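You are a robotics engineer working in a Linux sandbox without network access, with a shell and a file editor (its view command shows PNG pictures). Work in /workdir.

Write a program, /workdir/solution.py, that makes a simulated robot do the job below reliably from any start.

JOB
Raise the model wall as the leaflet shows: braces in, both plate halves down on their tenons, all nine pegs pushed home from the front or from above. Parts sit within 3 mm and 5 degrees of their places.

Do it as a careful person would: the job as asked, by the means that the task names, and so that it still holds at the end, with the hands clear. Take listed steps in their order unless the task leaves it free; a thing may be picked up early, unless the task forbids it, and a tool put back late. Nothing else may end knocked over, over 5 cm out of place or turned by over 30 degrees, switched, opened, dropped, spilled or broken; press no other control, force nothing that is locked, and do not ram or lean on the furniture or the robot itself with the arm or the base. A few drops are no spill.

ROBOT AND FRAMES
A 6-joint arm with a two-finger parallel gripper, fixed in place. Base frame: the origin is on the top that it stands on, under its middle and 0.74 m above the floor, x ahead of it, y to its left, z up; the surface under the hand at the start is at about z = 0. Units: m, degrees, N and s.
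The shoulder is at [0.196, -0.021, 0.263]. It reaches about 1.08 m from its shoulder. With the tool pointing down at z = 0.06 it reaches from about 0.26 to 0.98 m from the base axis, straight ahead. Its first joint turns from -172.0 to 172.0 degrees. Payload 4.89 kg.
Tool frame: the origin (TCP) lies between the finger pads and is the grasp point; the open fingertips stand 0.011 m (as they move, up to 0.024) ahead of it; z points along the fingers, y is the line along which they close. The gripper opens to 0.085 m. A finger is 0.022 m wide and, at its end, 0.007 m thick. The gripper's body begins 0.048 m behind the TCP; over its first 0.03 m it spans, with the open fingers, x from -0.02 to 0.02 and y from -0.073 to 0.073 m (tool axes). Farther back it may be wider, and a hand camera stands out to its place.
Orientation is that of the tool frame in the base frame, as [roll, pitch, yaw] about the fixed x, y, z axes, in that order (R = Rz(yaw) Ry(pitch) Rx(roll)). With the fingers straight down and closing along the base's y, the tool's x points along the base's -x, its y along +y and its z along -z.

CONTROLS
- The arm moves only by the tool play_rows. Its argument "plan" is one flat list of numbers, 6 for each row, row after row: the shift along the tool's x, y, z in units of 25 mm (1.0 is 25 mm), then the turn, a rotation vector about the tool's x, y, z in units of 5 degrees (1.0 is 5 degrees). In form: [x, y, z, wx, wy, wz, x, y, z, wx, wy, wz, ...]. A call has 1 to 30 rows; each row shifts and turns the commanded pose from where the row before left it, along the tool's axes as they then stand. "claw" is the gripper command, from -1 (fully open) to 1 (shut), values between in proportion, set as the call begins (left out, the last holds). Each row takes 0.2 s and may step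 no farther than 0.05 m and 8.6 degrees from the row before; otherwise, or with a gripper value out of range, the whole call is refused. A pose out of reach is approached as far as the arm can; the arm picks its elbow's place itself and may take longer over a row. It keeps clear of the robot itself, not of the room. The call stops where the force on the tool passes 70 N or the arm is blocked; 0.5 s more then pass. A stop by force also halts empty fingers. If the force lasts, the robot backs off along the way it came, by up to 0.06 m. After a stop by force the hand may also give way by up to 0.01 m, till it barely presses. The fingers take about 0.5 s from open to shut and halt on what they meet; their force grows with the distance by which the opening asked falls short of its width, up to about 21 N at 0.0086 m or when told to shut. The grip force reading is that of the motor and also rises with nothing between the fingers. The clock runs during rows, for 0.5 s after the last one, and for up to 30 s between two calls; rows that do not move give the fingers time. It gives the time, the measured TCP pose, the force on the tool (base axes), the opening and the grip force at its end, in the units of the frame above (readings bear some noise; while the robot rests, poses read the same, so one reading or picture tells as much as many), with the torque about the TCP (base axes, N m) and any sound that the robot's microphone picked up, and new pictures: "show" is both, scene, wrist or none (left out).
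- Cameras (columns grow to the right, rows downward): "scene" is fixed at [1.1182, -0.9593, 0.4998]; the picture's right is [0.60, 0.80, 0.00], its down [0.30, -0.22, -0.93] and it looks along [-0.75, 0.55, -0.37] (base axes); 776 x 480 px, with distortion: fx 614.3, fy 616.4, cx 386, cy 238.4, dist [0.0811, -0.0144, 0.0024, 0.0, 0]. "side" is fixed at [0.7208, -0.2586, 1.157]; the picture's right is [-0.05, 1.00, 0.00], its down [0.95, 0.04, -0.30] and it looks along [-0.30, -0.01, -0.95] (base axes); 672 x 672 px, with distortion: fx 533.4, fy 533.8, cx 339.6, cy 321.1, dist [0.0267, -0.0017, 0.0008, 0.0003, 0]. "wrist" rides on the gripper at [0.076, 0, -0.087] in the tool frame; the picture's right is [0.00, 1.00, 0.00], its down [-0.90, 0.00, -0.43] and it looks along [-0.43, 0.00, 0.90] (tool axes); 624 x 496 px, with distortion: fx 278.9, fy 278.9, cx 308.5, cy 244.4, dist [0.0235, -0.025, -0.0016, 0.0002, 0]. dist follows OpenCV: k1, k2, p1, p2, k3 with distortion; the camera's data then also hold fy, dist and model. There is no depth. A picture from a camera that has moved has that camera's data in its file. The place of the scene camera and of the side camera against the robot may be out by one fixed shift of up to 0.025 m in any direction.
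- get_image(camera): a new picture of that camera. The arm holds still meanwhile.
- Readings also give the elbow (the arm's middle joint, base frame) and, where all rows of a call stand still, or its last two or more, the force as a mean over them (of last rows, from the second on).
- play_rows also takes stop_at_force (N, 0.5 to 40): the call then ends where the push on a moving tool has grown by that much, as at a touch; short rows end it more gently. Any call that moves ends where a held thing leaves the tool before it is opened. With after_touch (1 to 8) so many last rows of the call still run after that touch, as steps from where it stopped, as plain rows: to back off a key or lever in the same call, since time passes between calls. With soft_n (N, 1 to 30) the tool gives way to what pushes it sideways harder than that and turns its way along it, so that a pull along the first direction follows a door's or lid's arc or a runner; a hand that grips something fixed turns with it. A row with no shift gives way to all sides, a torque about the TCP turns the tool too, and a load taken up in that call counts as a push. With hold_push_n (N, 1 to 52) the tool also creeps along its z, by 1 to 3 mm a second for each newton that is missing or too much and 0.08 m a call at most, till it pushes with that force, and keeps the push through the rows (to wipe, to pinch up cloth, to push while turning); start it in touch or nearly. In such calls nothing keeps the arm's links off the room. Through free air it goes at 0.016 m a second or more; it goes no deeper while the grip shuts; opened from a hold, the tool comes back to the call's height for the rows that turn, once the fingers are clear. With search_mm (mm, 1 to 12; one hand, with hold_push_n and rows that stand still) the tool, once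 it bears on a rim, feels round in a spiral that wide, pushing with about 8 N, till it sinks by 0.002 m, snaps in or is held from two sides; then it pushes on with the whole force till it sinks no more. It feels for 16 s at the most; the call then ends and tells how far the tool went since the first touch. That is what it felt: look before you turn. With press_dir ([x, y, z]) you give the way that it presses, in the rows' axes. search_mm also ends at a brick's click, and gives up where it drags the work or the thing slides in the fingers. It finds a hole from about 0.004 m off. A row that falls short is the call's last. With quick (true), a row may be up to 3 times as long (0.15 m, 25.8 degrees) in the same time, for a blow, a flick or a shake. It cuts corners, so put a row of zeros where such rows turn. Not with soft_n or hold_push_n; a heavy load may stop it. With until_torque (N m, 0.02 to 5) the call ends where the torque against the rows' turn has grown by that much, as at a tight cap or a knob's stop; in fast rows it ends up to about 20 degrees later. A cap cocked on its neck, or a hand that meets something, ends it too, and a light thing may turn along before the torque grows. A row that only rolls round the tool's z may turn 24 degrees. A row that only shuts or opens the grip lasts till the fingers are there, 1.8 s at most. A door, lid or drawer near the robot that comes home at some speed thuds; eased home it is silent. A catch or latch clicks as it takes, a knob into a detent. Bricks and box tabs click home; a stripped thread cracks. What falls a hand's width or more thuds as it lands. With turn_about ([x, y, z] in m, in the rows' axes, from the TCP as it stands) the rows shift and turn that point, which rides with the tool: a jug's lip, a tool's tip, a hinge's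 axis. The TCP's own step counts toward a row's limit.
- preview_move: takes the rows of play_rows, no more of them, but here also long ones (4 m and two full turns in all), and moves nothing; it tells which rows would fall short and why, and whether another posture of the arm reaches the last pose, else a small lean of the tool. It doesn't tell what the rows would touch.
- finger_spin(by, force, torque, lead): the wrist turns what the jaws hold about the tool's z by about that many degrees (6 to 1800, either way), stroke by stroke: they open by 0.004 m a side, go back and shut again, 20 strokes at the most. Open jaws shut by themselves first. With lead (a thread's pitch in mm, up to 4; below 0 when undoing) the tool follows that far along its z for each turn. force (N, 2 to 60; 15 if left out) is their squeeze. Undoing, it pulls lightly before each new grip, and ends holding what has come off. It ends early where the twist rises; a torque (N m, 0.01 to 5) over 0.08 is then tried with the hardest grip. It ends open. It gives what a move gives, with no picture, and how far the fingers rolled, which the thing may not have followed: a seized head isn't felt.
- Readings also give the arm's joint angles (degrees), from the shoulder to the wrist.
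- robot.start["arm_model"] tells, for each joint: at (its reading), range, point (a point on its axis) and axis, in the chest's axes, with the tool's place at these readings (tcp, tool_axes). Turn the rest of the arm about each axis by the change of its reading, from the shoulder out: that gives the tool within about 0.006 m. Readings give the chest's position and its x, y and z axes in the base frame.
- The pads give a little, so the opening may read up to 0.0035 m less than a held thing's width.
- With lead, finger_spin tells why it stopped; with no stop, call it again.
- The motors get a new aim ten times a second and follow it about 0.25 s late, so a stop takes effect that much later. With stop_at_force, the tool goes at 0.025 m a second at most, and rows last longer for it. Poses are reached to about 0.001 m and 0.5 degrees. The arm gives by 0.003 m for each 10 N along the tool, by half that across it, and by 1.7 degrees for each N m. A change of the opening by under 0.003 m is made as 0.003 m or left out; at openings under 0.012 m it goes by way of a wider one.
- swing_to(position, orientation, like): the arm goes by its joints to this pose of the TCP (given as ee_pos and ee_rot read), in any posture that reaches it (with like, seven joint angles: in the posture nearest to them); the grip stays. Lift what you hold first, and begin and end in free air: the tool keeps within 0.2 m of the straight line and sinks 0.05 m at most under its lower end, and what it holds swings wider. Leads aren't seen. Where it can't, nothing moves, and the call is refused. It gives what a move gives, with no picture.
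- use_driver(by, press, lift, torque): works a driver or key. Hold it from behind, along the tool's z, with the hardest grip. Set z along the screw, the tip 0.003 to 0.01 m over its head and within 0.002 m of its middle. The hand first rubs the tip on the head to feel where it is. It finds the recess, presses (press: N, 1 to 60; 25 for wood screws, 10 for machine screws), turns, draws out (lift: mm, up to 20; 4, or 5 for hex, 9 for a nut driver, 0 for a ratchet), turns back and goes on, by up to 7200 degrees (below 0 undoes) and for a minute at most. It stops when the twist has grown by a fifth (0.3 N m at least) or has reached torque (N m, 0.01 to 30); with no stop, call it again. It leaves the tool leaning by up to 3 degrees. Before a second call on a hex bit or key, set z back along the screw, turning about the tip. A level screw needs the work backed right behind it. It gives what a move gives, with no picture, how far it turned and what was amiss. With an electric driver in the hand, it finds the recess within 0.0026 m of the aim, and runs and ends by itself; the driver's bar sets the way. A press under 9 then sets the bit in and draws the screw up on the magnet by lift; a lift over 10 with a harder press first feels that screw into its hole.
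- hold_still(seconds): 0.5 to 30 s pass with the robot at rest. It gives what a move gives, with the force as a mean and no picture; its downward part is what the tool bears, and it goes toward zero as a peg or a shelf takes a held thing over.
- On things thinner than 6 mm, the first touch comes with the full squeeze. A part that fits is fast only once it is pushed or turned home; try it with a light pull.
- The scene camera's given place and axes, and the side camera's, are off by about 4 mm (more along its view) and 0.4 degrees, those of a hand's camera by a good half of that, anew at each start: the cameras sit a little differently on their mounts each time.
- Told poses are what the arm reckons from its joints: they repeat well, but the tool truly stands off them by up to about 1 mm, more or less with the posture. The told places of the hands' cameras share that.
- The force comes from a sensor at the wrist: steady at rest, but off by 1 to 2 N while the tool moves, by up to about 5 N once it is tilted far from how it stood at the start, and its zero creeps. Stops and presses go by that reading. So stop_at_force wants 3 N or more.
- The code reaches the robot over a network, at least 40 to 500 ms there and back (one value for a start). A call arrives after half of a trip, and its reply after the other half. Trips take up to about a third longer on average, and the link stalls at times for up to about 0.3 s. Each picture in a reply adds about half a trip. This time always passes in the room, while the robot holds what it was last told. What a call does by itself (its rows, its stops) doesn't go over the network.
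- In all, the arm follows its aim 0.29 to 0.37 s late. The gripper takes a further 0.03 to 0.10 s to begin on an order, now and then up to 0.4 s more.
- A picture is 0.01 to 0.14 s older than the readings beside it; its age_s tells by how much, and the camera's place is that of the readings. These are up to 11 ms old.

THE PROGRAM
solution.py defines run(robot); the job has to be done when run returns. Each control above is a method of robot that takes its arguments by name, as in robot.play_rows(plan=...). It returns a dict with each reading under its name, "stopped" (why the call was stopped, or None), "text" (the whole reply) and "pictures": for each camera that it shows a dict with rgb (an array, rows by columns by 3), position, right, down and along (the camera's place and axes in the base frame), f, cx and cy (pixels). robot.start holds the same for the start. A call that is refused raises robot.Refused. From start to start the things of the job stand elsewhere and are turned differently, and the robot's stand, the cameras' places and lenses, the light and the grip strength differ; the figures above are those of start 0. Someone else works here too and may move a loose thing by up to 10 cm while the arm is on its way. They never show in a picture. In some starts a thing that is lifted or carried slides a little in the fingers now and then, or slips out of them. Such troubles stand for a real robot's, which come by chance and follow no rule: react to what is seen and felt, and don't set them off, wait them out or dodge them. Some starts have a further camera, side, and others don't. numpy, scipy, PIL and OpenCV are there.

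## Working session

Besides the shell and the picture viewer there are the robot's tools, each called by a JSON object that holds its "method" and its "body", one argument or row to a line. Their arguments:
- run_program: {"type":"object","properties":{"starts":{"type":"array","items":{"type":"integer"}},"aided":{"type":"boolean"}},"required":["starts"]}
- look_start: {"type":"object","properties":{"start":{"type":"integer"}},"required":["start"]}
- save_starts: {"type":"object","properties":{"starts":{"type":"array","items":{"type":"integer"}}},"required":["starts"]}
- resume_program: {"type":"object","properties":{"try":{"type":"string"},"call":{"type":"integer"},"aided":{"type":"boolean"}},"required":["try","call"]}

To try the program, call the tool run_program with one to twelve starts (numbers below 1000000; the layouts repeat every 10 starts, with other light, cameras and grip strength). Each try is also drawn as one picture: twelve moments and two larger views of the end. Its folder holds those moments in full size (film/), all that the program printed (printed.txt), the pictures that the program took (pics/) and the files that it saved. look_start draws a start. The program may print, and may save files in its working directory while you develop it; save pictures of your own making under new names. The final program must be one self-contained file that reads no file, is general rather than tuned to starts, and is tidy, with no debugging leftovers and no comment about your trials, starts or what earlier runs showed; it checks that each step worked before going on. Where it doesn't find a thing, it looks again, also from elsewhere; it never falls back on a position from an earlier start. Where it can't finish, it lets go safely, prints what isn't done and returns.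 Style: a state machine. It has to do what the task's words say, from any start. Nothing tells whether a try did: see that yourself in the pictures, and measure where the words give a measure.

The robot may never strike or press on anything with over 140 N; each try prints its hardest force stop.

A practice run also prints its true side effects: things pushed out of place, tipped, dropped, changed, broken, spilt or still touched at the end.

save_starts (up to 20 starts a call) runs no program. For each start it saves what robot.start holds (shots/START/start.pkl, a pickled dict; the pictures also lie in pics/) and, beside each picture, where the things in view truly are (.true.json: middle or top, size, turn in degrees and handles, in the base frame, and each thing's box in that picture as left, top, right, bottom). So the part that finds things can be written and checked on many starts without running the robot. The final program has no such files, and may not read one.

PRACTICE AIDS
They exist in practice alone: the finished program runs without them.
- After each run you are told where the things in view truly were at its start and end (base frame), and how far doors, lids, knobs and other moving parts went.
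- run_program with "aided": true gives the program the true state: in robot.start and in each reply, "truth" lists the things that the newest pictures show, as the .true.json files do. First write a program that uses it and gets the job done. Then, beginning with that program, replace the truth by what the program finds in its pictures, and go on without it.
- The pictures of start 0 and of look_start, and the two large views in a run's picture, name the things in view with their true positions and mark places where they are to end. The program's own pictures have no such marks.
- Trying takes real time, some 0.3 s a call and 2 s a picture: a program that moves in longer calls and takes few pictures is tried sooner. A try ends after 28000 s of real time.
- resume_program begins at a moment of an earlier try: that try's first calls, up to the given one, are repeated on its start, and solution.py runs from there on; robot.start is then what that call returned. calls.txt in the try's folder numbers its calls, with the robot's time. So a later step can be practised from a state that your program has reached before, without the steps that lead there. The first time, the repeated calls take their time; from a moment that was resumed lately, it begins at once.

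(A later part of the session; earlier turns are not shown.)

```bash
cd /workdir && ls src dev && wc -l src/* && cat src/90_builder.py
```

```text
dev:
base.py
colours.py
drops.py
ed.py
ex1.py
ex2.py
ex3.py
ex4.py
ex5.py
ex6.py
ex7.py
ex8.py
ex9.py
fit1.pkl
fit2.pkl
fit3.pkl
fit3flat.pkl
fit3round.pkl
geo.py
hooks.py
layouts.pkl
lib.py
m1.py
m2.py
m3.py
m4.py
m5.py
meas.py
mk.sh
mont.py
probe.py
self.pkl
selff.pkl
showfit.py
t1.py
t10.py
t11.py
t12.py
t13.py
t14.py
t15.py
t16.py
t17.py
t18.py
t19.py
t2.py
t20.py
t21.py
t22.py
t23.py
t24.py
t3.py
t30.py
t4.py
t40.py
t41.py
t42.py
t43.py
t44.py
t45.py
t46.py
t47.py
t48.py
t49.py
t5.py
t50.py
t51.py
t52.py
t6.py
t7.py
t8.py
t9.py
tr.sh
trace.py
util.py
views.py
zoom.py

src:
10_geometry.py
20_shapes.py
30_hand.py
40_vision.py
45_finder.py
50_kinematics.py
60_room.py
65_plan.py
70_arm.py
80_bench.py
90_builder.py
    93 src/10_geometry.py
   196 src/20_shapes.py
    43 src/30_hand.py
   277 src/40_vision.py
   165 src/45_finder.py
    74 src/50_kinematics.py
   176 src/60_room.py
   374 src/65_plan.py
   112 src/70_arm.py
   286 src/80_bench.py
   444 src/90_builder.py
  2240 total

# ---------------------------------------------------------------- the job, as a state machine

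HOVER = 0.06
FEED_FORCE = {POST: 9, BRACE: 6, LOWER: 9, UPPER: 9, PEG: 11}
BIAS = {BRACE: 0.6 * EZ, UPPER: 0.7 * EX}  # A post's mortise rises as the post gives way; the laps must miss each other (mm).
PRESS_FORCES = (14, 28, 48)  # If none of these gets a part home, it is drawn out and set again.
SEATED = 1.8 * MM  # A part that lacks no more than this is home.
NUDGES = [(0, 0), (0, 0), (0, 1), (1, 0), (-1, 0), (0, -1), (1, 1), (-1, 1), (1, -1), (-1, -1), (0, 2), (2, 0), (-2, 0), (0, -2)]
MOST_FAILURES, MOST_SETBACKS, MOST_INSPECTIONS = 12, 50, 5
MOST_SECONDS = 7200


class Builder:
    """Each state is a method that does one step, checks it, and returns the next state."""

    def __init__(self, robot):
        self.bench = Bench(robot)
        self.arm, self.room = self.bench.arm, self.bench.room
        self.steps = leaflet()
        self.places = [place for step in self.steps for place in step]
        self.place, self.job, self.trouble = self.places[0], None, None
        self.spot = None  # Where a part was last known to be.
        self.origin = None  # The pose in which the held part lay.
        self.views, self.way_out = [], []
        self.misses, self.presses, self.refusals = collections.Counter(), collections.Counter(), collections.Counter()
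        self.setbacks = self.inspections = self.lost = 0
        self.chance = np.random.default_rng(0)
        self.inspected = self.squared = False

    def run(self):
        state = self.survey
        while state:
            state = self.step(state)

    def step(self, state):
        try:
            return state()
        except Exception as trouble:  # Whatever it is, the hand still has to let go safely.
            print(f"Setback in {state.__name__}: {trouble}")
            self.trouble, self.setbacks = trouble, self.setbacks + 1
            self.place.failures += not isinstance(trouble, Slipped)
            if state == self.finish:
                return self.report
            return self.recover if self.setbacks < MOST_SETBACKS else self.finish

    @property
    def planner(self):
        return Planner(self.room, self.bench.wall, self.misses)

    @property
    def way(self):
        return self.bench.sill.pose[:3, :3] @ self.place.way

    def lacking(self, T):
        """How far a part at this pose is from being home, at its worst joint."""
        tips = apply(inverse(self.place.seat), self.place.tips)
        return ((apply(self.bench.seat(self.place), tips) - apply(T, tips)) @ self.way).max()

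    def stations(self):
        return self.place.stations(self.bench.seat(self.place) @ inverse(self.room.held.pose), self.bench.sill.pose)

    # ---- the usual round

    def survey(self):
        self.bench.survey(0.58 - 0.05 * (self.setbacks % 3))
        return self.search

    def choose(self):
        """Picks the next place of the leaflet's first unfinished step, and the part for it."""
        step = next((step for step in self.steps if not all(place.home for place in step)), [])
        todo = sorted((place for place in step if not place.home and place.failures < MOST_FAILURES), key=lambda place: place.failures // 3)
        if not todo or self.arm.reply["t"] > MOST_SECONDS:
            return self.finish if self.inspected or self.inspections >= MOST_INSPECTIONS else self.inspect
        self.place = place = next((place for place in todo if place.part), todo[0])
        self.job, self.spot, self.inspected = None, None, False
        if place.part and place.shape is not BRACE and self.presses[place] < len(PRESS_FORCES):
            return self.press
        if place.shape is PEG and place.way[2] and not self.squared:
            return self.square
        self.job = self.planner.best(place, [place.part]) if place.part else self.plan([p for p in todo if not p.part])
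        if not self.job:
            return self.shove
        self.place = self.job.place
        self.place.failures += self.job.berth is not None
        return self.sight_tenons if place.shape in PLATES and self.job.berth is None and not place.part else self.approach

    def plan(self, todo):
        """The first that can be done: a part as the kit offers it, a stray peg back to its block, any part, a part laid anew."""
        planner, place, bench = self.planner, todo[0], self.bench
        parts = list(filter(planner.uncovered, bench.loose(place.shape)))
        strays = [part for part in parts if part not in bench.stocked]

        def jobs():
            if place.shape is POST:
                yield planner.first(todo, parts)
            if place.shape is PEG:
                yield planner.best(place, [part for part in parts if part not in strays])
                yield from (planner.restocking(place, part, bench.free_holes()) for part in strays)
            yield planner.best(place, parts)
            yield from (planner.restaging(place, part) for part in strays)

        return next(filter(None, jobs()), None)

    def sight_tenons(self):
        """Measures from above the tenons that the plate will hide. A brace whose tenon would miss has to be set again."""
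        bench, place = self.bench, self.place
        views = bench.wall_views(*[(place.tips.mean(0), 0.2, slant - EZ, -EY) for slant in (0.4 * EY, -0.1 * EY)])
        bench.fit_wall(views, place)
        bench.fit_hosts(views, place)
        for host in place.hosts:
            bench.remember(host.part)
        for host, tip in zip(place.hosts, place.tips):
            if host.shape is BRACE and host.failures < 3:
                brace, post = (apply(bench.built[p.part] @ inverse(p.seat), tip) - tip for p in (host, host.hosts[0]))
                host.home = -brace @ host.way < 3.5 * MM and abs(brace[1] - post[1]) < 2.2 * MM
        return self.approach if all(host.home for host in place.hosts) else self.choose

    def square(self):
        """Pinches the lap, so that the plate halves come into line and their holes meet."""
        arm, tool = self.arm, self.planner.pinching()
        self.squared = True
        if tool is not None:
            arm.grip(LAP_OPENING)
            self.bench.travel(tool @ shift(z=-HOVER))
            if arm.play(line(arm.aim, tool, 5 * MM), rest=1, stop_at_force=6) and apart(arm.tool, tool)[0] > 4 * MM:
                raise Trouble("the fingers met something")
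            arm.grip(0)
            self.squared = arm.opening < (2 * HALF_DEPTH + 1.5) * MM
            self.withdraw()
        if not self.squared:
            raise Trouble("the plate halves don't come into line")
        return self.choose

    def approach(self):
        """Goes over the part and looks whether it still lies there."""
        bench, part, grip = self.bench, self.job.part, self.job.grip
        self.spot = part.centre
        self.arm.grip(self.job.opening)
        views = [bench.travel(part.pose @ grip.taking @ shift(z=-HOVER))]
        whole = bench.loose(BLOCK)[0] if part in bench.stocked else part
        if not bench.still_there(whole, views):
            self.job = None
            if part is self.place.part:
                raise Amiss(f"{self.place.name} isn't where it was left")
            bench.forget(whole)
            raise Trouble("the part has been moved")
        return self.grasp

    def grasp(self):
        """Closes on the part. A lying peg is so low that the fingertips first feel for what it lies on."""
        arm, job, part = self.arm, self.job, self.job.part
        goal = part.pose @ job.grip.taking
        lying = part.shape is PEG and part not in self.bench.stocked and part is not self.place.part
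        stopped = arm.play(line(arm.aim, moved(goal, 3 * MM * lying * EZ), 5 * MM), rest=1, stop_at_force=6)
        if stopped and (inverse(arm.tool) @ goal)[2, 3] > (6 if lying else 2) * MM:
            raise Trouble("the fingers met something")
        if lying:
            arm.feed(-EZ, 9 * MM, 3)
            arm.play([arm.tool], rest=1)
        short = (inverse(arm.tool) @ goal)[:3, 3] * (not lying)
        arm.grip(0)
        if abs(arm.opening - job.grip.width) > 3.5 * MM:
            if part.shape is PEG and part is not self.place.part:
                self.bench.forget(part)
            raise Trouble("the fingers didn't close on the part")
        self.origin = part.pose @ inverse(job.symmetry)
        part.pose, part.held, self.room.held = shift(short[0], 0, short[2]) @ inverse(job.symmetry @ job.grip.pose), True, part
        self.bench.stocked = [peg for peg in self.bench.stocked if peg is not part]
        if part is not self.place.part:
            return self.lift
        self.place.part, self.origin, self.views = None, None, []
        self.place.failures += 1
        del self.bench.built[part], self.presses[self.place]
        return self.back_out

    def lift(self):
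        arm = self.arm
        self.way_out = [moved(arm.aim, HOVER * EZ)]
        if arm.play(line(arm.aim, self.way_out[0], 5 * MM), rest=1, stop_at_force=25):
            raise Trouble("the part doesn't come free")
        self.bench.fit_load(arm.picture())
        return self.carry if self.job.berth is None else self.set_down if self.job.hole is None else self.restock

    def carry(self):
        """Brings the part to where its joint is in sight."""
        tool = self.bench.wall @ self.place.seat @ inverse(self.room.held.pose)
        self.way_out = []
        self.views = [self.bench.travel(self.place.stations(tool, self.bench.wall)[0])]
        self.bench.fit_load(self.views[0])
        self.bench.fit_joint(self.views, self.place)
        self.refusals.clear()
        return self.present

    def present(self):
        """Goes on towards the joint's mouth and measures again."""
        stops = [self.arm.aim] + self.stations()
        if self.room.clearance(stops[-1], self.arm.opening, self.room.held) < 0:
            raise Trouble("the part can't be set as it is held")
        self.way_out = stops[::-1]
        self.views.append(self.arm.look(path(stops, 6 * MM)))
        self.bench.fit_load(self.views[-1])
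        self.bench.fit_joint(self.views, self.place)
        return self.insert

    def insert(self):
        """Feeds the part in with a light push. After a refusal it is nudged aside or, for a peg that got in part way, aslant."""
        arm, place, part, wall = self.arm, self.place, self.room.held, self.bench.sill.pose
        across = np.delete(np.eye(3), np.abs(place.way).argmax(), 0) @ wall[:3, :3].T
        aside, aslant = (np.array(NUDGES[self.refusals[inside]]) @ across for inside in (False, True))
        seat = moved(self.bench.seat(place), (1.2 * aside + wall[:3, :3] @ BIAS.get(place.shape, np.zeros(3))) * MM)
        lean = np.cross(self.way, 3.5 * wall[:3, :3] @ place.draw + 2.5 * aslant)
        mouth = place.mouth(seat @ inverse(part.pose), wall)

        def course(ahead):
            """The slant is given up once the peg's tip is through the tenon."""
            share = np.clip((34 * MM - ahead) / (10 * MM), 0, 1)
            return about(seat[:3, 3], lean, share * min(np.linalg.norm(lean), 5.5)) @ moved(mouth, ahead * self.way)

        self.way_out = [mouth] + self.stations()[::-1]
        arm.settle(course(0), apply(part.pose @ inverse(place.seat), place.tips), self.way)
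        drift = arm.aim @ inverse(course(0))
        arm.feed(self.way, self.lacking(part.at(arm.tool)) + 6 * MM, FEED_FORCE[place.shape], lambda ahead: drift @ course(ahead))
        with contextlib.suppress(Trouble):  # The joint may hide most of the part by now.
            self.bench.fit_load(arm.picture())
        lacking = self.lacking(part.at(arm.tool))
        if lacking < (min(8 + 1.5 * self.refusals[True], 16) if place.shape is PEG else 3) * MM:
            return self.release
        self.refusals[place.shape is PEG and lacking < 30 * MM] += 1
        if max(self.refusals.values()) == len(NUDGES):
            raise Trouble(f"{place.name} doesn't go in")
        return self.back_out

    def back_out(self):
        """Draws the part out of its joint, for another go."""
        arm = self.arm
        out = moved(arm.aim, -(self.place.travel + self.place.CLEAR - self.lacking(self.room.held.at(arm.aim))) * self.way)
        self.views[1:] = [arm.look(path([arm.aim, out, self.stations()[-1]], 4 * MM))]
        self.bench.fit_load(self.views[-1])
        self.bench.fit_joint(self.views, self.place)
        return self.insert

    def release(self):
        arm, part = self.arm, self.room.held
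        beyond = 0 if part.shape is PEG else max(-self.lacking(part.at(arm.tool)), 0)
        arm.play([moved(arm.tool, -beyond * self.way)], rest=1)
        self.enter(part)
        self.views = [self.withdraw(part)]
        return self.check

    def enter(self, part):
        """Counts the held part to the wall."""
        place = self.place
        part.pose, part.held, self.room.held = part.at(self.arm.tool), False, None
        place.part, self.bench.built[part] = part, place.seat
        if place.shape is PEG:
            spun = axes(place.seat[:3, 2], self.bench.sill.pose[:3, :3].T @ part.pose[:3, 0])
            self.bench.built[part] = pose(place.seat[:3, 3], spun)

    def withdraw(self, part=None):
        """Opens as wide as there is room for, backs off and takes a picture."""
        arm = self.arm
        others = [thing for thing in self.room.things if thing is not part]
        roomy = [room for room in JAW_ROOMS if self.room.hand_gap(arm.tool, arm.opening + room, others) > 1 * MM]
        arm.grip(arm.opening + max(roomy, default=min(JAW_ROOMS)))
        return arm.look(line(arm.aim, arm.aim @ shift(z=-0.05), 0.01))

    def gauge(self, views, guesses):
        """Measures how deep the place's part sits, starting from what it may lack; false if it doesn't show."""
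        place, part, bench = self.place, self.place.part, self.bench
        bench.fit_joint(views, place)
        fits = []
        for lacking in guesses:
            part.pose = moved(bench.seat(place) @ inverse(place.seat) @ bench.built[part], -lacking * self.way)
            support = bench.fit_seated(place, views, 2.5)
            fits.append((support * (self.lacking(part.pose) > -4 * MM), part.pose))
        support, part.pose = max(fits, key=lambda fit: fit[0])
        place.home = support > 0.5 and self.lacking(part.pose) < SEATED + 0.5 * MM * place.failures * (place.shape is BRACE)
        if place.home and place.shape is BRACE:
            bench.remember(part)
        return support > 0.5

    def check(self):
        """Sees whether the part just set is there, and home."""
        place = self.place
        views = self.bench.place_views(place) if place.shape in PLATES or self.presses[place] > 1 else self.views
        if not self.gauge(views, [max(self.lacking(place.part.pose), 0)]):
            raise Amiss(f"{place.name} doesn't show where it belongs")
        self.misses.clear()
        self.spot = None
        return self.choose

    def press(self):
        """Pushes a part home with the shut fingertips, harder each time."""
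        arm, place, part = self.arm, self.place, self.place.part
        lacking = max(self.lacking(part.pose), 0)
        top = {PEG: (0, 0, PEG_HEAD), POST: (0, 0, POST_HEIGHT + 21)}.get(place.shape) or (BALANCE[place.shape], 0, PLATE_HEIGHT)
        square = pose(apply(part.pose, np.array(top) * MM), axes(self.way, self.bench.sill.pose[:3, 0]))
        tools = [square @ turn(EZ, roll) @ turn(EY, lean) @ shift(z=-fingertip(0)) for lean in (0, 15, -15) for roll in range(0, 360, 30)]
        costs = [self.planner.difficulty([moved(tool, lacking * self.way), moved(tool, -0.04 * self.way)], 0, part)
                 + apart(tool, arm.tool)[1] / 200 + 40 * (1 - tool[:3, 2] @ self.way) for tool in tools]
        if min(costs) == np.inf:
            raise Trouble(f"{place.name} can't be reached")
        tool, force = tools[np.argmin(costs)], PRESS_FORCES[self.presses[place]]
        self.presses[place] += 1
        arm.grip(0)
        self.bench.travel(moved(tool, -0.01 * self.way))
        arm.feed(self.way, 0.01 + lacking + 0.02, force)
        part.pose = moved(part.pose, np.clip((arm.tool[:3, 3] - tool[:3, 3]) @ self.way, 0, lacking) * self.way)
        self.views = [arm.look(line(arm.aim, moved(tool, -0.03 * self.way), 0.006))]
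        return self.check

    def inspect(self):
        """Looks from the side at each part that no later part locks in, and forgets those that are gone."""
        self.inspections += self.trouble is None
        for place in self.places[::-1]:
            if place.part and not any(place in other.hosts and other.part for other in self.places):
                self.place = place
                if not any(self.shows(aside) for aside in (0, 0.5, -0.5)):
                    self.spot = apply(self.bench.wall @ place.seat, place.shape.centre)
                    self.bench.forget(place.part)
                    place.part, place.home = None, False
        self.inspected = True
        return self.search

    def shows(self, aside):
        try:
            return self.gauge(self.bench.place_views(self.place, aside), np.arange(0, 0.75 * self.place.travel, 8 * MM))
        except Amiss:
            return False

    # ---- when something has gone wrong

    def recover(self):
        """Gets the hand clear, then goes on with whatever is in doubt."""
        arm, part = self.arm, self.room.held
        if self.bench.wall is None:
            return self.survey
        if self.job:
            self.misses[self.job.grip] += 0.4 if isinstance(self.trouble, Slipped) else 2
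        self.squared &= isinstance(self.trouble, Slipped)
        arm.play([], rest=2)
        if part and arm.opening > self.job.grip.width / 2:
            way_out, self.way_out = self.way_out, []
            arm.play(path([arm.aim] + way_out, 5 * MM), rest=1, stop_at_force=20)
            self.job.berth = self.job.hole = None
            return self.set_down
        doubtful = isinstance(self.trouble, Amiss)
        if part:
            self.spot = apply(arm.tool, part.centre)
            if np.linalg.norm(self.spot - apply(self.bench.wall @ self.place.seat, part.shape.centre)) < self.place.travel + 10 * MM:
                self.enter(part)
                doubtful = True
            else:
                self.bench.forget(part)
        if self.room.clearance(arm.tool, arm.opening) < 0.01:
            self.withdraw()
        return self.inspect if doubtful else self.search

    def set_down(self):
        """Lays the held part on the bench, to be found and taken anew."""
        arm, part = self.arm, self.room.held
        self.way_out = []
        berths = itertools.chain([self.job.berth, self.origin], self.planner.berths(part))
        goals = (moved(berth @ inverse(part.pose), HOVER * EZ) for berth in berths if berth is not None)
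        route = next(filter(None, map(self.bench.route, itertools.islice(goals, 12))), None)
        if route is None:
            raise Trouble("there is nowhere to lay the part")
        arm.move(route)
        arm.feed(-EZ, HOVER, 4)
        self.spot = apply(arm.tool, part.centre)
        self.bench.forget(part)
        self.withdraw()
        return self.inspect if isinstance(self.trouble, Amiss) else self.search

    def restock(self):
        """Stands the held peg in the block, where it can be taken like the others."""
        arm, bench, peg, block = self.arm, self.bench, self.room.held, self.bench.loose(BLOCK)[0]
        berth, hole = (inverse(block.pose) @ T for T in (self.job.berth, self.job.hole))
        self.way_out = []
        view = bench.travel(moved(self.job.berth @ inverse(peg.pose), 0.045 * EZ))
        bench.fit_load(view)
        if not bench.still_there(block, [view]):
            raise Trouble("the block has been moved")
        goal = block.pose @ berth @ inverse(peg.pose)
        self.way_out = [arm.aim]
        arm.settle(moved(goal, (STOCK_DEPTH + 3 * MM) * EZ), apply(peg.pose, -PEG_SHANK * MM * EZ)[None], -EZ)
        arm.feed(-EZ, STOCK_DEPTH + 3 * MM, 4)
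        if arm.tool[2, 3] - goal[2, 3] > 6 * MM:
            raise Trouble("the peg doesn't go into the block")
        peg.pose, peg.held, self.room.held = block.pose @ hole, False, None
        bench.stocked.append(peg)
        self.withdraw(peg)
        return self.choose

    def shove(self):
        """Pushes a part that can't be taken as it lies into the open. If that can't be done either, it is looked for anew."""
        arm, bench, place = self.arm, self.bench, self.place
        strays = [part for part in bench.loose(place.shape) if part not in bench.stocked]
        shove = next(filter(None, (self.planner.shoving(place, part, self.chance) for part in strays)), None)
        if shove is None:
            for part in strays:
                self.spot = part.centre
                bench.forget(part)
            raise Trouble(f"no part for {place.name} can be taken")
        place.failures += 1
        self.spot = shove.part.centre
        arm.grip(0)
        bench.travel(shove.tool @ shift(z=-HOVER))
        if not arm.play(line(arm.aim, shove.tool, 5 * MM), rest=1, stop_at_force=6):
            arm.play(line(arm.aim, moved(shove.tool, shove.stroke), 5 * MM), rest=1, stop_at_force=15)
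            self.spot = self.spot + arm.tool[:3, 3] - shove.tool[:3, 3]
        behind = moved(arm.aim, -3 * MM * unit(shove.stroke))
        bench.forget(shove.part)
        arm.move(path([arm.aim, behind, behind @ shift(z=-HOVER)], 0.01))
        return self.search

    def search(self):
        """Looks for what is missing; all over the bench only once for each loss, unless no work can go on without it."""
        bench = self.bench
        self.trouble = None
        thorough = len(bench.missing()) > self.lost or not bench.loose(self.place.shape)
        bench.search(self.spot, self.chance.uniform(0, 360) if thorough else None)
        self.spot, self.lost = None, len(bench.missing())
        return self.choose

    # ---- the end

    def finish(self):
        """Lets go of anything held and takes the hand clear."""
        if self.room.held:
            self.set_down()
        if self.bench.wall is not None:
            self.bench.wall_views(((0, -0.05, 0.1), 0.42, -EZ, -EY))
        return self.report

    def report(self):
        undone = [place.name for place in self.places if not place.home]
        print("Not done: " + ", ".join(undone) if undone else "The wall is raised and pegged.")
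        return None


def run(robot):
    Builder(robot).run()
```

```bash
cd /workdir && cat src/65_plan.py
```

```text
# ---------------------------------------------------------------- the leaflet's steps and the grips

class Place:
    """A part's seat in the wall's frame, the way in and its length, the points that lead, and the places that take it.

    For a peg, draw is the direction in which the tenon's hole lies off the plate's until the peg draws them together.
    """

    CLEAR = 3.2 * MM

    def __init__(self, name, shape, seat, way, travel, tips, hosts=(), draw=np.zeros(3)):
        self.name, self.shape, self.seat, self.hosts, self.draw = name, shape, seat, hosts, draw
        self.way, self.travel, self.tips = way, travel * MM, np.array(tips) * MM
        self.part, self.home, self.failures = None, False, 0

    def mouth(self, tool, wall):
        """The tool's pose just before the joint, given its pose at the seat."""
        return moved(tool, -(self.travel + self.CLEAR) * wall[:3, :3] @ self.way)

    def stations(self, tool, wall):
        """The poses on the way there; the joint is measured from the first and the last."""
        mouth, way = self.mouth(tool, wall), wall[:3, :3] @ self.way
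        if self.shape is BRACE:
            return [mouth @ shift(z=-0.05), mouth]
        if self.shape in PLATES:
            return [moved(mouth, -0.025 * way - 0.078 * wall[:3, 1]), moved(mouth, -0.015 * way), mouth]
        if self.shape is PEG:
            return [moved(mouth, -0.035 * way), moved(mouth, -0.02 * way)]
        return [moved(mouth, -0.025 * way), mouth]


def leaflet():
    """The leaflet's steps, each a list of places."""
    shoulder = SILL_TOP + POST_HEIGHT
    posts = [Place(f"the {name} post", POST, shift(x * MM, 0, SILL_TOP * MM), -EZ, 26, [(x, 0, SILL_TOP - 26)])
             for name, x in zip(("left", "middle", "right"), POSTS_X)]
    braces, draws = [], {}
    for number, (k, side) in enumerate(((0, 1), (1, -1), (1, 1), (2, -1)), 1):
        centre = np.array([POSTS_X[k] + side * (POST_WIDTH + BRACE_RUN) / 2, 0, shoulder - BRACE_RUN / 2]) * MM
        seat = pose(centre, axes(side * EY, side * EX + EZ))
        braces.append(Place(f"brace {number}", BRACE, seat, -side * EX, 18.8, [(POSTS_X[k], 0, shoulder - BRACE_RUN)], [posts[k]]))
        draws[POSTS_X[k] + side * (POST_WIDTH // 2 + BRACE_RUN)] = unit(side * EX - EZ)
    lower = Place("the lower plate half", LOWER, shift(z=shoulder * MM), -EZ, 21, [(x, 0, shoulder) for x in LOWER_HOLES_X],
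                  [posts[0], braces[0], braces[1], posts[1]])
    upper = Place("the upper plate half", UPPER, shift(z=shoulder * MM), -EZ, 24, [(x, 0, shoulder) for x in UPPER_HOLES_X],
                  [braces[2], braces[3], posts[2]])
    holes = [(upper, (s * LAP_PEG_X, 0, PLATE_HEIGHT), EZ) for s in (-1, 1)]
    holes += [(plate, (x, -HALF_DEPTH, PEG_HOLE_Z), -EY) for plate, row in ((lower, LOWER_HOLES_X), (upper, UPPER_HOLES_X)) for x in row]
    pegs = []
    for number, (plate, mouth, out) in enumerate(holes, 1):
        mouth = mouth + shoulder * EZ
        pegs.append(Place(f"peg {number}", PEG, pose(mouth * MM, axes(out, EX)), -out, PEG_SHANK, [mouth - PEG_SHANK * out],
                          [plate], draws.get(mouth[0], np.zeros(3))))
    return [posts, braces, [lower], [upper], pegs[:2], pegs[2:]]


class Grip:
    """The tool's pose in a part's frame, the width held, and how much less it is liked than the best.

    With a roll, the hand leans sideways to take the part, which then turns to lie flat on the pads.
    """

    def __init__(self, centre, z, x, depth, width, cost, roll=0):
        self.width, self.cost = width * MM, cost
        middle, back = pose(np.array(centre) * MM, axes(z, x)), shift(z=depth * MM - fingertip(self.width))
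        self.pose, self.taking = middle @ back, middle @ turn(EX, roll) @ back


def leaning(z, towards, degrees):
    return np.cos(degrees * DEG) * np.array(z) + np.sin(degrees * DEG) * np.array(towards)


def post_grips():
    for side, lean, height in itertools.product((EX, -EX, EY, -EY), (45, 37, 53, 30, 60, 22), (70, 55, 90, 110)):
        # No deeper than keeps the post's edge off the fingers' links.
        depth = min(10, 45 - (20 if side[0] else 22) / np.cos(lean * DEG) - 13 * np.tan(lean * DEG))
        yield Grip((0, 0, height), leaning(-side, -EZ, lean), -EZ, depth, 44 if side[0] else 40,
                   abs(lean - 42) / 15 + abs(height - 70) / 15 + max(0, -depth) / 12)


def brace_grips():
    for face, end, along, roll in itertools.product((1, -1), (1, -1), (0, 6, -6, 12, -12), (0, 7, -7, 14, -14)):
        yield Grip((along, 0, 0), -face * EZ, end * EX, 6.5 - abs(roll) * 0.28, 21, abs(along) / 12 + abs(roll) / 5, roll)


def plate_grips(balance):
    for end, offset, lean in itertools.product((1, -1), (0, -12, 12, -25, 25), (0, 15, -15, 30, -30)):
        # Only the lap shows the camera how far a plate has slid along.
        blind = end * balance > 0 or end * lean < 0
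        yield Grip((balance + offset, 0, PLATE_HEIGHT), leaning(-EZ, EX, lean), end * EX, 30, 44, abs(offset) / 8 + abs(lean) / 30 + 3 * blind)


def peg_grips():
    """Along the peg for one that stands, and across its head for one that lies."""
    for angle in range(0, 360, 45):
        side = leaning(EX, EY, angle)
        for lean, cost in ((0, 0), (-12, 0.3), (-24, 1), (-33, 2), (12, 2), (24, 4)):
            yield Grip((0, 0, 10), leaning(-EZ, side, lean), side, 6.5 - abs(lean) / 9, 13, cost)
        for lean, roll in itertools.product((-90, -105, -75, -60, 90, 105, 75, 60), (0, 8, -8, 15, -15)):
            along, across = np.cos(lean * DEG), abs(np.sin(lean * DEG))
            depth = (5 - 11 * abs(along + 0.085) - 0.26 * abs(roll)) / across
            yield Grip((0, 0, 10 - 10 * along), leaning(-EZ, side, lean), leaning(side, EZ, lean), depth, 13,
                       5 + (lean > 0) + abs(roll) / 8 + abs(along), roll)


def stray_peg_grips():
    """By the shank or by both ends, for a peg whose head lies too close to something."""
    for angle, end in itertools.product(range(0, 360, 45), (1, -1)):
        side = leaning(EX, EY, angle)
        for lean in (0, 15, -15, 30, -30):
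            yield Grip((0, 0, -20), leaning(side, EZ, lean - 5), end * EZ, 3 - abs(lean) / 5.2, 6.6, 7 + abs(lean) / 15)
        for aside, lean in itertools.product((0, 6, -6), (0, 15, -15)):
            across = np.cross(EZ, side)
            yield Grip(aside * across - 13 * EZ, leaning(side, across, lean), end * across, 1.5 - abs(lean) / 5, 62, 8 + abs(aside) / 6 + abs(lean) / 10)


def turning_grips(centre, sides):
    """Grips that only serve to lay a part down anew: for each side that it may lie on, the depth and the width."""
    for (side, depth, width), end, lean in itertools.product(sides, (1, -1), (0, 20, -20)):
        yield Grip(centre, leaning(side, EX, lean), end * EX, depth, width, abs(lean) / 15)


BALANCE = {LOWER: -119, UPPER: 128}
MIDDLES = {POST: 70 * EZ, BRACE: 0 * EZ, PEG: 4 * EZ, **{plate: x * EX + 24 * EZ for plate, x in BALANCE.items()}}
GRIPS = {POST: list(post_grips()), BRACE: list(brace_grips()), PEG: list(peg_grips()),
         **{plate: list(plate_grips(x)) for plate, x in BALANCE.items()}}
TURNING_GRIPS = {BRACE: list(turning_grips((0, 0, 0), [(EY, -4, 18), (-EY, -4, 18)])), PEG: list(stray_peg_grips()),
                 **{plate: list(turning_grips((x, 0, 24), [(EY, 0, 48), (-EY, 0, 48), (EZ, -2, 44)])) for plate, x in BALANCE.items()}}
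SYMMETRIES = {POST: [np.eye(4), turn(EZ, 180)], BRACE: [np.eye(4), turn(EY, 180)], LOWER: [np.eye(4)], UPPER: [np.eye(4)],
              PEG: [turn(EZ, angle) for angle in range(0, 360, 45)]}

JAW_ROOMS = {14 * MM: 0, 9 * MM: 0.4, 5.5 * MM: 1.2}  # How much wider than a part the jaws may open, and the cost.
BERTHS = list(itertools.product((-0.1, 0.05, -0.25, 0.2, -0.4, 0.35), (-0.2, -0.14)))  # Where to lay parts (the wall's frame).
SHOVE_STEP = 0.01
LAP_OPENING = 66 * MM
STOCK_DEPTH = 22 * MM  # How far a peg is put into the block; it drops the rest.


def middle(part):
    return apply(part.pose, MIDDLES[part.shape] * MM)


def slides(part, contact, step):
    """How far a part has moved on the bench after each step of a fingertip that sticks to it."""
    motion, drag = np.eye(4), 0.55 * part.shape.radius
    while True:
        pivot = apply(motion, middle(part))
        lever = np.cross(EZ, apply(motion, contact) - pivot) / drag
        slide = np.linalg.solve(np.eye(3) + np.outer(lever, lever), step)
        motion = pose(slide) @ about(pivot, EZ, lever @ slide / drag / DEG) @ motion
        yield motion


class Handling:
    """One way to bring a part to a place or, with a berth, to another pose on the bench or in a hole of the block."""

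    def __init__(self, place, part, grip, opening, cost, symmetry=np.eye(4), berth=None, hole=None):
        self.place, self.part, self.grip, self.opening = place, part, grip, opening
        self.cost, self.symmetry, self.berth, self.hole = cost, symmetry, berth, hole


class Shove:
    """A push on a part by the shut fingertips: the tool's pose before it, and its shift."""

    def __init__(self, part, tool, stroke, cost):
        self.part, self.tool, self.stroke, self.cost = part, tool, stroke, cost


class Planner:
    """Chooses which part goes where next, and how it is held. Misses are extra costs for grips that have failed."""

    def __init__(self, room, wall, misses):
        self.room, self.wall, self.misses = room, wall, misses

    def difficulty(self, poses, opening, part):
        """A cost for working at these poses: infinite if one is blocked, and high if they are cramped."""
        cost, kinematics = 0.0, self.room.kinematics
        for tool in poses:
            clearance = self.room.clearance(tool, opening, ignore=[part])
            if clearance < 1 * MM:
                return np.inf
            slack = kinematics.slack(kinematics.solve(tool))
            cost = max(cost, max(0, 1 - clearance / (8 * MM)) + 4 * max(0, 1 - slack / 12) ** 2 + 0.6 * max(0, 1 - slack / 30))
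        return cost

    def uncovered(self, part):
        """Whether the part can go straight up."""
        others = [thing for thing in self.room.things if thing is not part and thing.shape is not BLOCK]
        return all(self.room.load_gap(shift(z=up * MM), Thing(part.shape, part.pose, held=True), others) > -1.5 * MM for up in (8, 20, 40, 60))

    def picking(self, part, grip):
        """The cost of taking the part by this grip, and how far to open for it."""
        tool = part.pose @ grip.taking
        options = [(np.inf, 0.0)]
        if part.lowest > 0.08 or tool[2, 2] < -0.4 and lowest_of_hand(tool, grip.width) > part.lowest + 0.5 * MM:
            for room, cost in JAW_ROOMS.items():
                opening = grip.width + room
                if cost < min(options)[0] and self.room.hand_gap(tool, opening, [part]) > 0.5 * MM:
                    options.append((cost + self.difficulty([tool, tool @ shift(z=-0.06), moved(tool, 0.06 * EZ)], opening, part), opening))
        return min(options)

    def placing(self, place, part, tool_in_part, width):
        tool = self.wall @ place.seat @ tool_in_part
        last = moved(tool, -4 * MM * (place.shape is PEG) * self.wall[:3, :3] @ place.way)
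        way_in = [last, place.mouth(tool, self.wall), place.stations(tool, self.wall)[0]]
        cost = self.difficulty(way_in + [last @ shift(z=-0.05)], width + 7 * MM, part)
        load = Thing(place.shape, inverse(tool_in_part), held=True)
        return cost if cost < np.inf and min(self.room.load_room(T, load) for T in way_in) > 0.012 else np.inf

    def best(self, place, parts):
        """The best way to bring one of these parts to the place, or None."""
        best, bound, placings = None, np.inf, {}
        for grip, part in itertools.product(sorted(GRIPS[place.shape], key=lambda g: g.cost), parts):
            cost = grip.cost + self.misses[grip]
            picking, opening = self.picking(part, grip) if cost < bound else (np.inf, 0)
            cost += picking
            for symmetry in SYMMETRIES[place.shape][:1 if part is place.part else None]:
                if cost < bound:
                    key = (np.round(symmetry @ grip.pose, 4) + 0.0).tobytes()
                    if key not in placings:
                        placings[key] = self.placing(place, part, symmetry @ grip.pose, grip.width)
                    if cost + placings[key] < bound:
                        bound = cost + placings[key]
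                        best = Handling(place, part, grip, opening, bound, symmetry)
        return best

    def first(self, places, parts):
        """The handling to begin with so that the other parts can still be fetched and set."""
        known = {}

        def outlook(places, parts):
            if not places or not parts:
                return 0.0, None
            if (places, parts) not in known:
                options = [(1e4, None)]
                for place, part in itertools.product(places, parts):
                    handling = self.best(place, [part])
                    if handling:
                        lying, part.pose = part.pose, self.wall @ place.seat
                        options.append((handling.cost ** 2 + outlook(places - {place}, parts - {part})[0] * 0.99, handling))
                        part.pose = lying
                known[places, parts] = min(options, key=lambda option: option[0])
            return known[places, parts]

        return outlook(frozenset(places), frozenset(parts))[1]

    def rests(self, part, sides):
        """Poses in which the part could lie clear of all else, with one of these sides down."""
        others = [thing for thing in self.room.things if thing is not part]
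        for (x, y), yaw, side in itertools.product(BERTHS, range(0, 360, 30), sides):
            rest = shift(x, y) @ turn(EZ, yaw) @ resting(part.shape, nearest_side(part.shape, side))
            if bench_margin(apply(rest, part.shape.corners)) > 0.03 and self.room.gap(apply(self.wall @ rest, part.shape.outline), others) > 0.03:
                yield self.wall @ rest

    def laying(self, part, hold, width, rest):
        """The cost of letting the part go so that it comes to this rest, and its pose when it is let go.

        Where the hand would have to lie on the bench, the part is left on its edge to tip over.
        """
        tool, berth, opening = rest @ hold, rest, width + 9 * MM
        for tilt in (32, 37, 42) if abs(tool[2, 2]) < 0.3 else ():
            berth = about(apply(rest, part.shape.centre), np.cross((rest @ hold)[:3, 2], -EZ), tilt) @ rest
            tool = berth @ hold
            if lowest_of_hand(tool, opening) > Thing(part.shape, berth).lowest - 1 * MM:
                break
        if tool[2, 2] > -0.4:
            return np.inf, None
        lift = EZ * max(-Thing(part.shape, berth).lowest, 1.5 * MM - lowest_of_hand(tool, opening))
        tool = moved(tool, lift)
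        return self.difficulty([tool, tool @ shift(z=-0.06), moved(tool, 0.06 * EZ)], opening, part), moved(berth, lift)

    def berths(self, held):
        """Poses in which a held part may be let go."""
        hold = inverse(held.pose)
        for rest in self.rests(held, [hold[:3, 2]]):
            cost, berth = self.laying(held, hold, 44 * MM, rest)
            if cost < 1:
                yield berth

    def takes(self, place, part):
        """The ways to pick a part up, wherever it is to go."""
        for grip in GRIPS[part.shape] + TURNING_GRIPS.get(part.shape, []):
            cost, opening = self.picking(part, grip)
            if cost < np.inf:
                yield Handling(place, part, grip, opening, grip.cost + self.misses[grip] + cost)

    def restocking(self, place, part, holes):
        """A way to stand a stray peg in one of these holes of the block, or None."""
        def options():
            for take in sorted((take for take in self.takes(place, part) if take.grip in GRIPS[PEG]), key=lambda take: take.cost)[:8]:
                for hole, symmetry in itertools.product(holes, SYMMETRIES[PEG]):
                    berth = hole @ symmetry @ shift(z=PEG_SHANK * MM - STOCK_DEPTH)
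                    tool = berth @ take.grip.pose
                    cost = self.difficulty([tool, tool @ shift(z=-0.05), moved(tool, 0.045 * EZ)], take.grip.width + 9 * MM, part)
                    if cost < np.inf:
                        yield Handling(place, part, take.grip, take.opening, take.cost + cost, berth=berth, hole=hole)

        return min(itertools.islice(options(), 150), key=lambda option: option.cost, default=None)

    def pinching(self):
        """The tool's pose for pinching the lap from above, or None."""
        top = self.wall @ shift(z=(SILL_TOP + POST_HEIGHT + PLATE_HEIGHT) * MM)
        grips = [Grip((0, 0, 0), leaning(-EZ, EX, lean), end * EX, 36, 44, abs(lean) / 20) for lean in (0, 20, -20) for end in (1, -1)]
        costs = [grip.cost + self.difficulty([top @ grip.pose, top @ grip.pose @ shift(z=-0.06)], LAP_OPENING, None) for grip in grips]
        return top @ grips[np.argmin(costs)].pose if min(costs) < np.inf else None

    def restaging(self, place, part):
        """A way to lay a part down anew so that it can then be brought to the place, or None."""
        takes = sorted(self.takes(place, part), key=lambda take: take.cost)[:6]
        # A plate that lies upside down is turned over in two goes.
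        halfway = part.shape in PLATES and part.pose[2, 2] < -0.5
        sides = [EY, -EY] if halfway else {BRACE: [-EZ, EZ], LOWER: [-EZ], UPPER: [-EZ]}.get(part.shape, [-part.pose[2, :3]])

        def options():
            for rest in self.rests(part, sides):
                layings = [(*self.laying(part, take.grip.pose, take.grip.width, rest), take) for take in takes]
                cost, berth, take = min(layings, key=lambda laying: laying[0] + laying[2].cost)
                lying, part.pose = part.pose, rest
                onward = cost < np.inf and (take if halfway else self.best(place, [part]))
                part.pose = lying
                if onward:
                    yield Handling(place, part, take.grip, take.opening, take.cost + cost + onward.cost, berth=berth)

        return min(itertools.islice(options(), 10), key=lambda option: option.cost, default=None) if takes else None

    def pushers(self, part, contact, way, distance):
        """The ways to push a part this far, from behind a point in it."""
        across = np.cross(EZ, way)
        leans = [(0, 0)] + list(itertools.product((20, 40, 55), range(0, 360, 45)))
        for (lean, bearing), roll in itertools.product(leans, range(0, 360, 45 if part.shape is PEG else 90)):
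            tool = pose(contact, axes(leaning(-EZ, leaning(way, across, bearing), lean), leaning(way, across, roll))) @ shift(z=-fingertip(0))
            if self.room.kinematics.solve(tool) is None:
                continue
            tool = moved(tool, (max(part.lowest + 2.5 * MM, contact[2] - 6 * MM) - lowest_of_hand(tool, 0)) * EZ)
            while (gap := self.room.hand_gap(tool, 0, [part])) < 3 * MM:
                tool = moved(tool, -(4 * MM - gap) * way)
            stroke = (distance + gap) * way
            stops = [tool @ shift(z=-0.06), tool, moved(tool, stroke), moved(tool, stroke) @ shift(z=-0.06)]
            cost = self.difficulty(stops[1:2] + path(stops, 0.025) + stops[:1], 0, part)
            if cost < np.inf:
                yield Shove(part, tool, stroke, cost + abs(lean) / 40)

    def freeing(self, place, part, contact, way):
        """How far a part has to be pushed at this point till it can be picked up, or None. A peg slides along what it meets."""
        lying, others = part.pose, [thing for thing in self.room.things + self.room.fixtures if thing is not part]
        outline = MIDDLES[PEG][None] * MM if part.shape is PEG else part.shape.outline

        def room(motion):
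            points = apply(motion @ lying, outline)
            return np.array([self.room.gap(points, others), bench_margin(apply(inverse(self.wall), points))])

        least, freed = np.minimum(room(np.eye(4)), (0, 0.03)) - 4 * MM, []
        for count, motion in enumerate(slides(part, contact, SHOVE_STEP * way), 1):
            if count > 18 or len(freed) == 3 or (room(motion) < least).any():
                break
            part.pose = motion @ flat(part)
            if count > 2 and self.room.gap(apply(part.pose, part.shape.outline), others) > -4 * MM and any(self.takes(place, part)):
                freed.append(count * SHOVE_STEP)
            part.pose = lying
        return max(freed, default=None)

    def shoving(self, place, part, rng):
        """A push after which a part could be picked up, or None. Chance varies it, as parts go astray when pushed."""
        length = unit(part.pose[:3, part.shape.half.argmax()] * (1, 1, 0) + 1e-6 * EX)
        pushes = [(0, 0), (180, 0), *itertools.product((90, -90, 65, -65, 115, -115), (0, 0.4, -0.4, 0.8, -0.8))]
        options = []
        for angle, along in itertools.product(range(0, 360, 15), [0]) if part.shape is PEG else pushes:
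            way = leaning(length, np.cross(EZ, length), angle)
            contact = middle(part) + along * part.shape.half.max() * length
            distance = any(self.pushers(part, contact, way, 0.02)) and self.freeing(place, part, contact, way)
            for shove in itertools.islice(self.pushers(part, contact, way, distance), 4) if distance else ():
                options.append((shove.cost + 10 * distance + abs(along) + 0.5 * (angle % 90 > 0) + rng.uniform(), shove))
        return min(options, key=lambda option: option[0], default=(0, None))[1]
```

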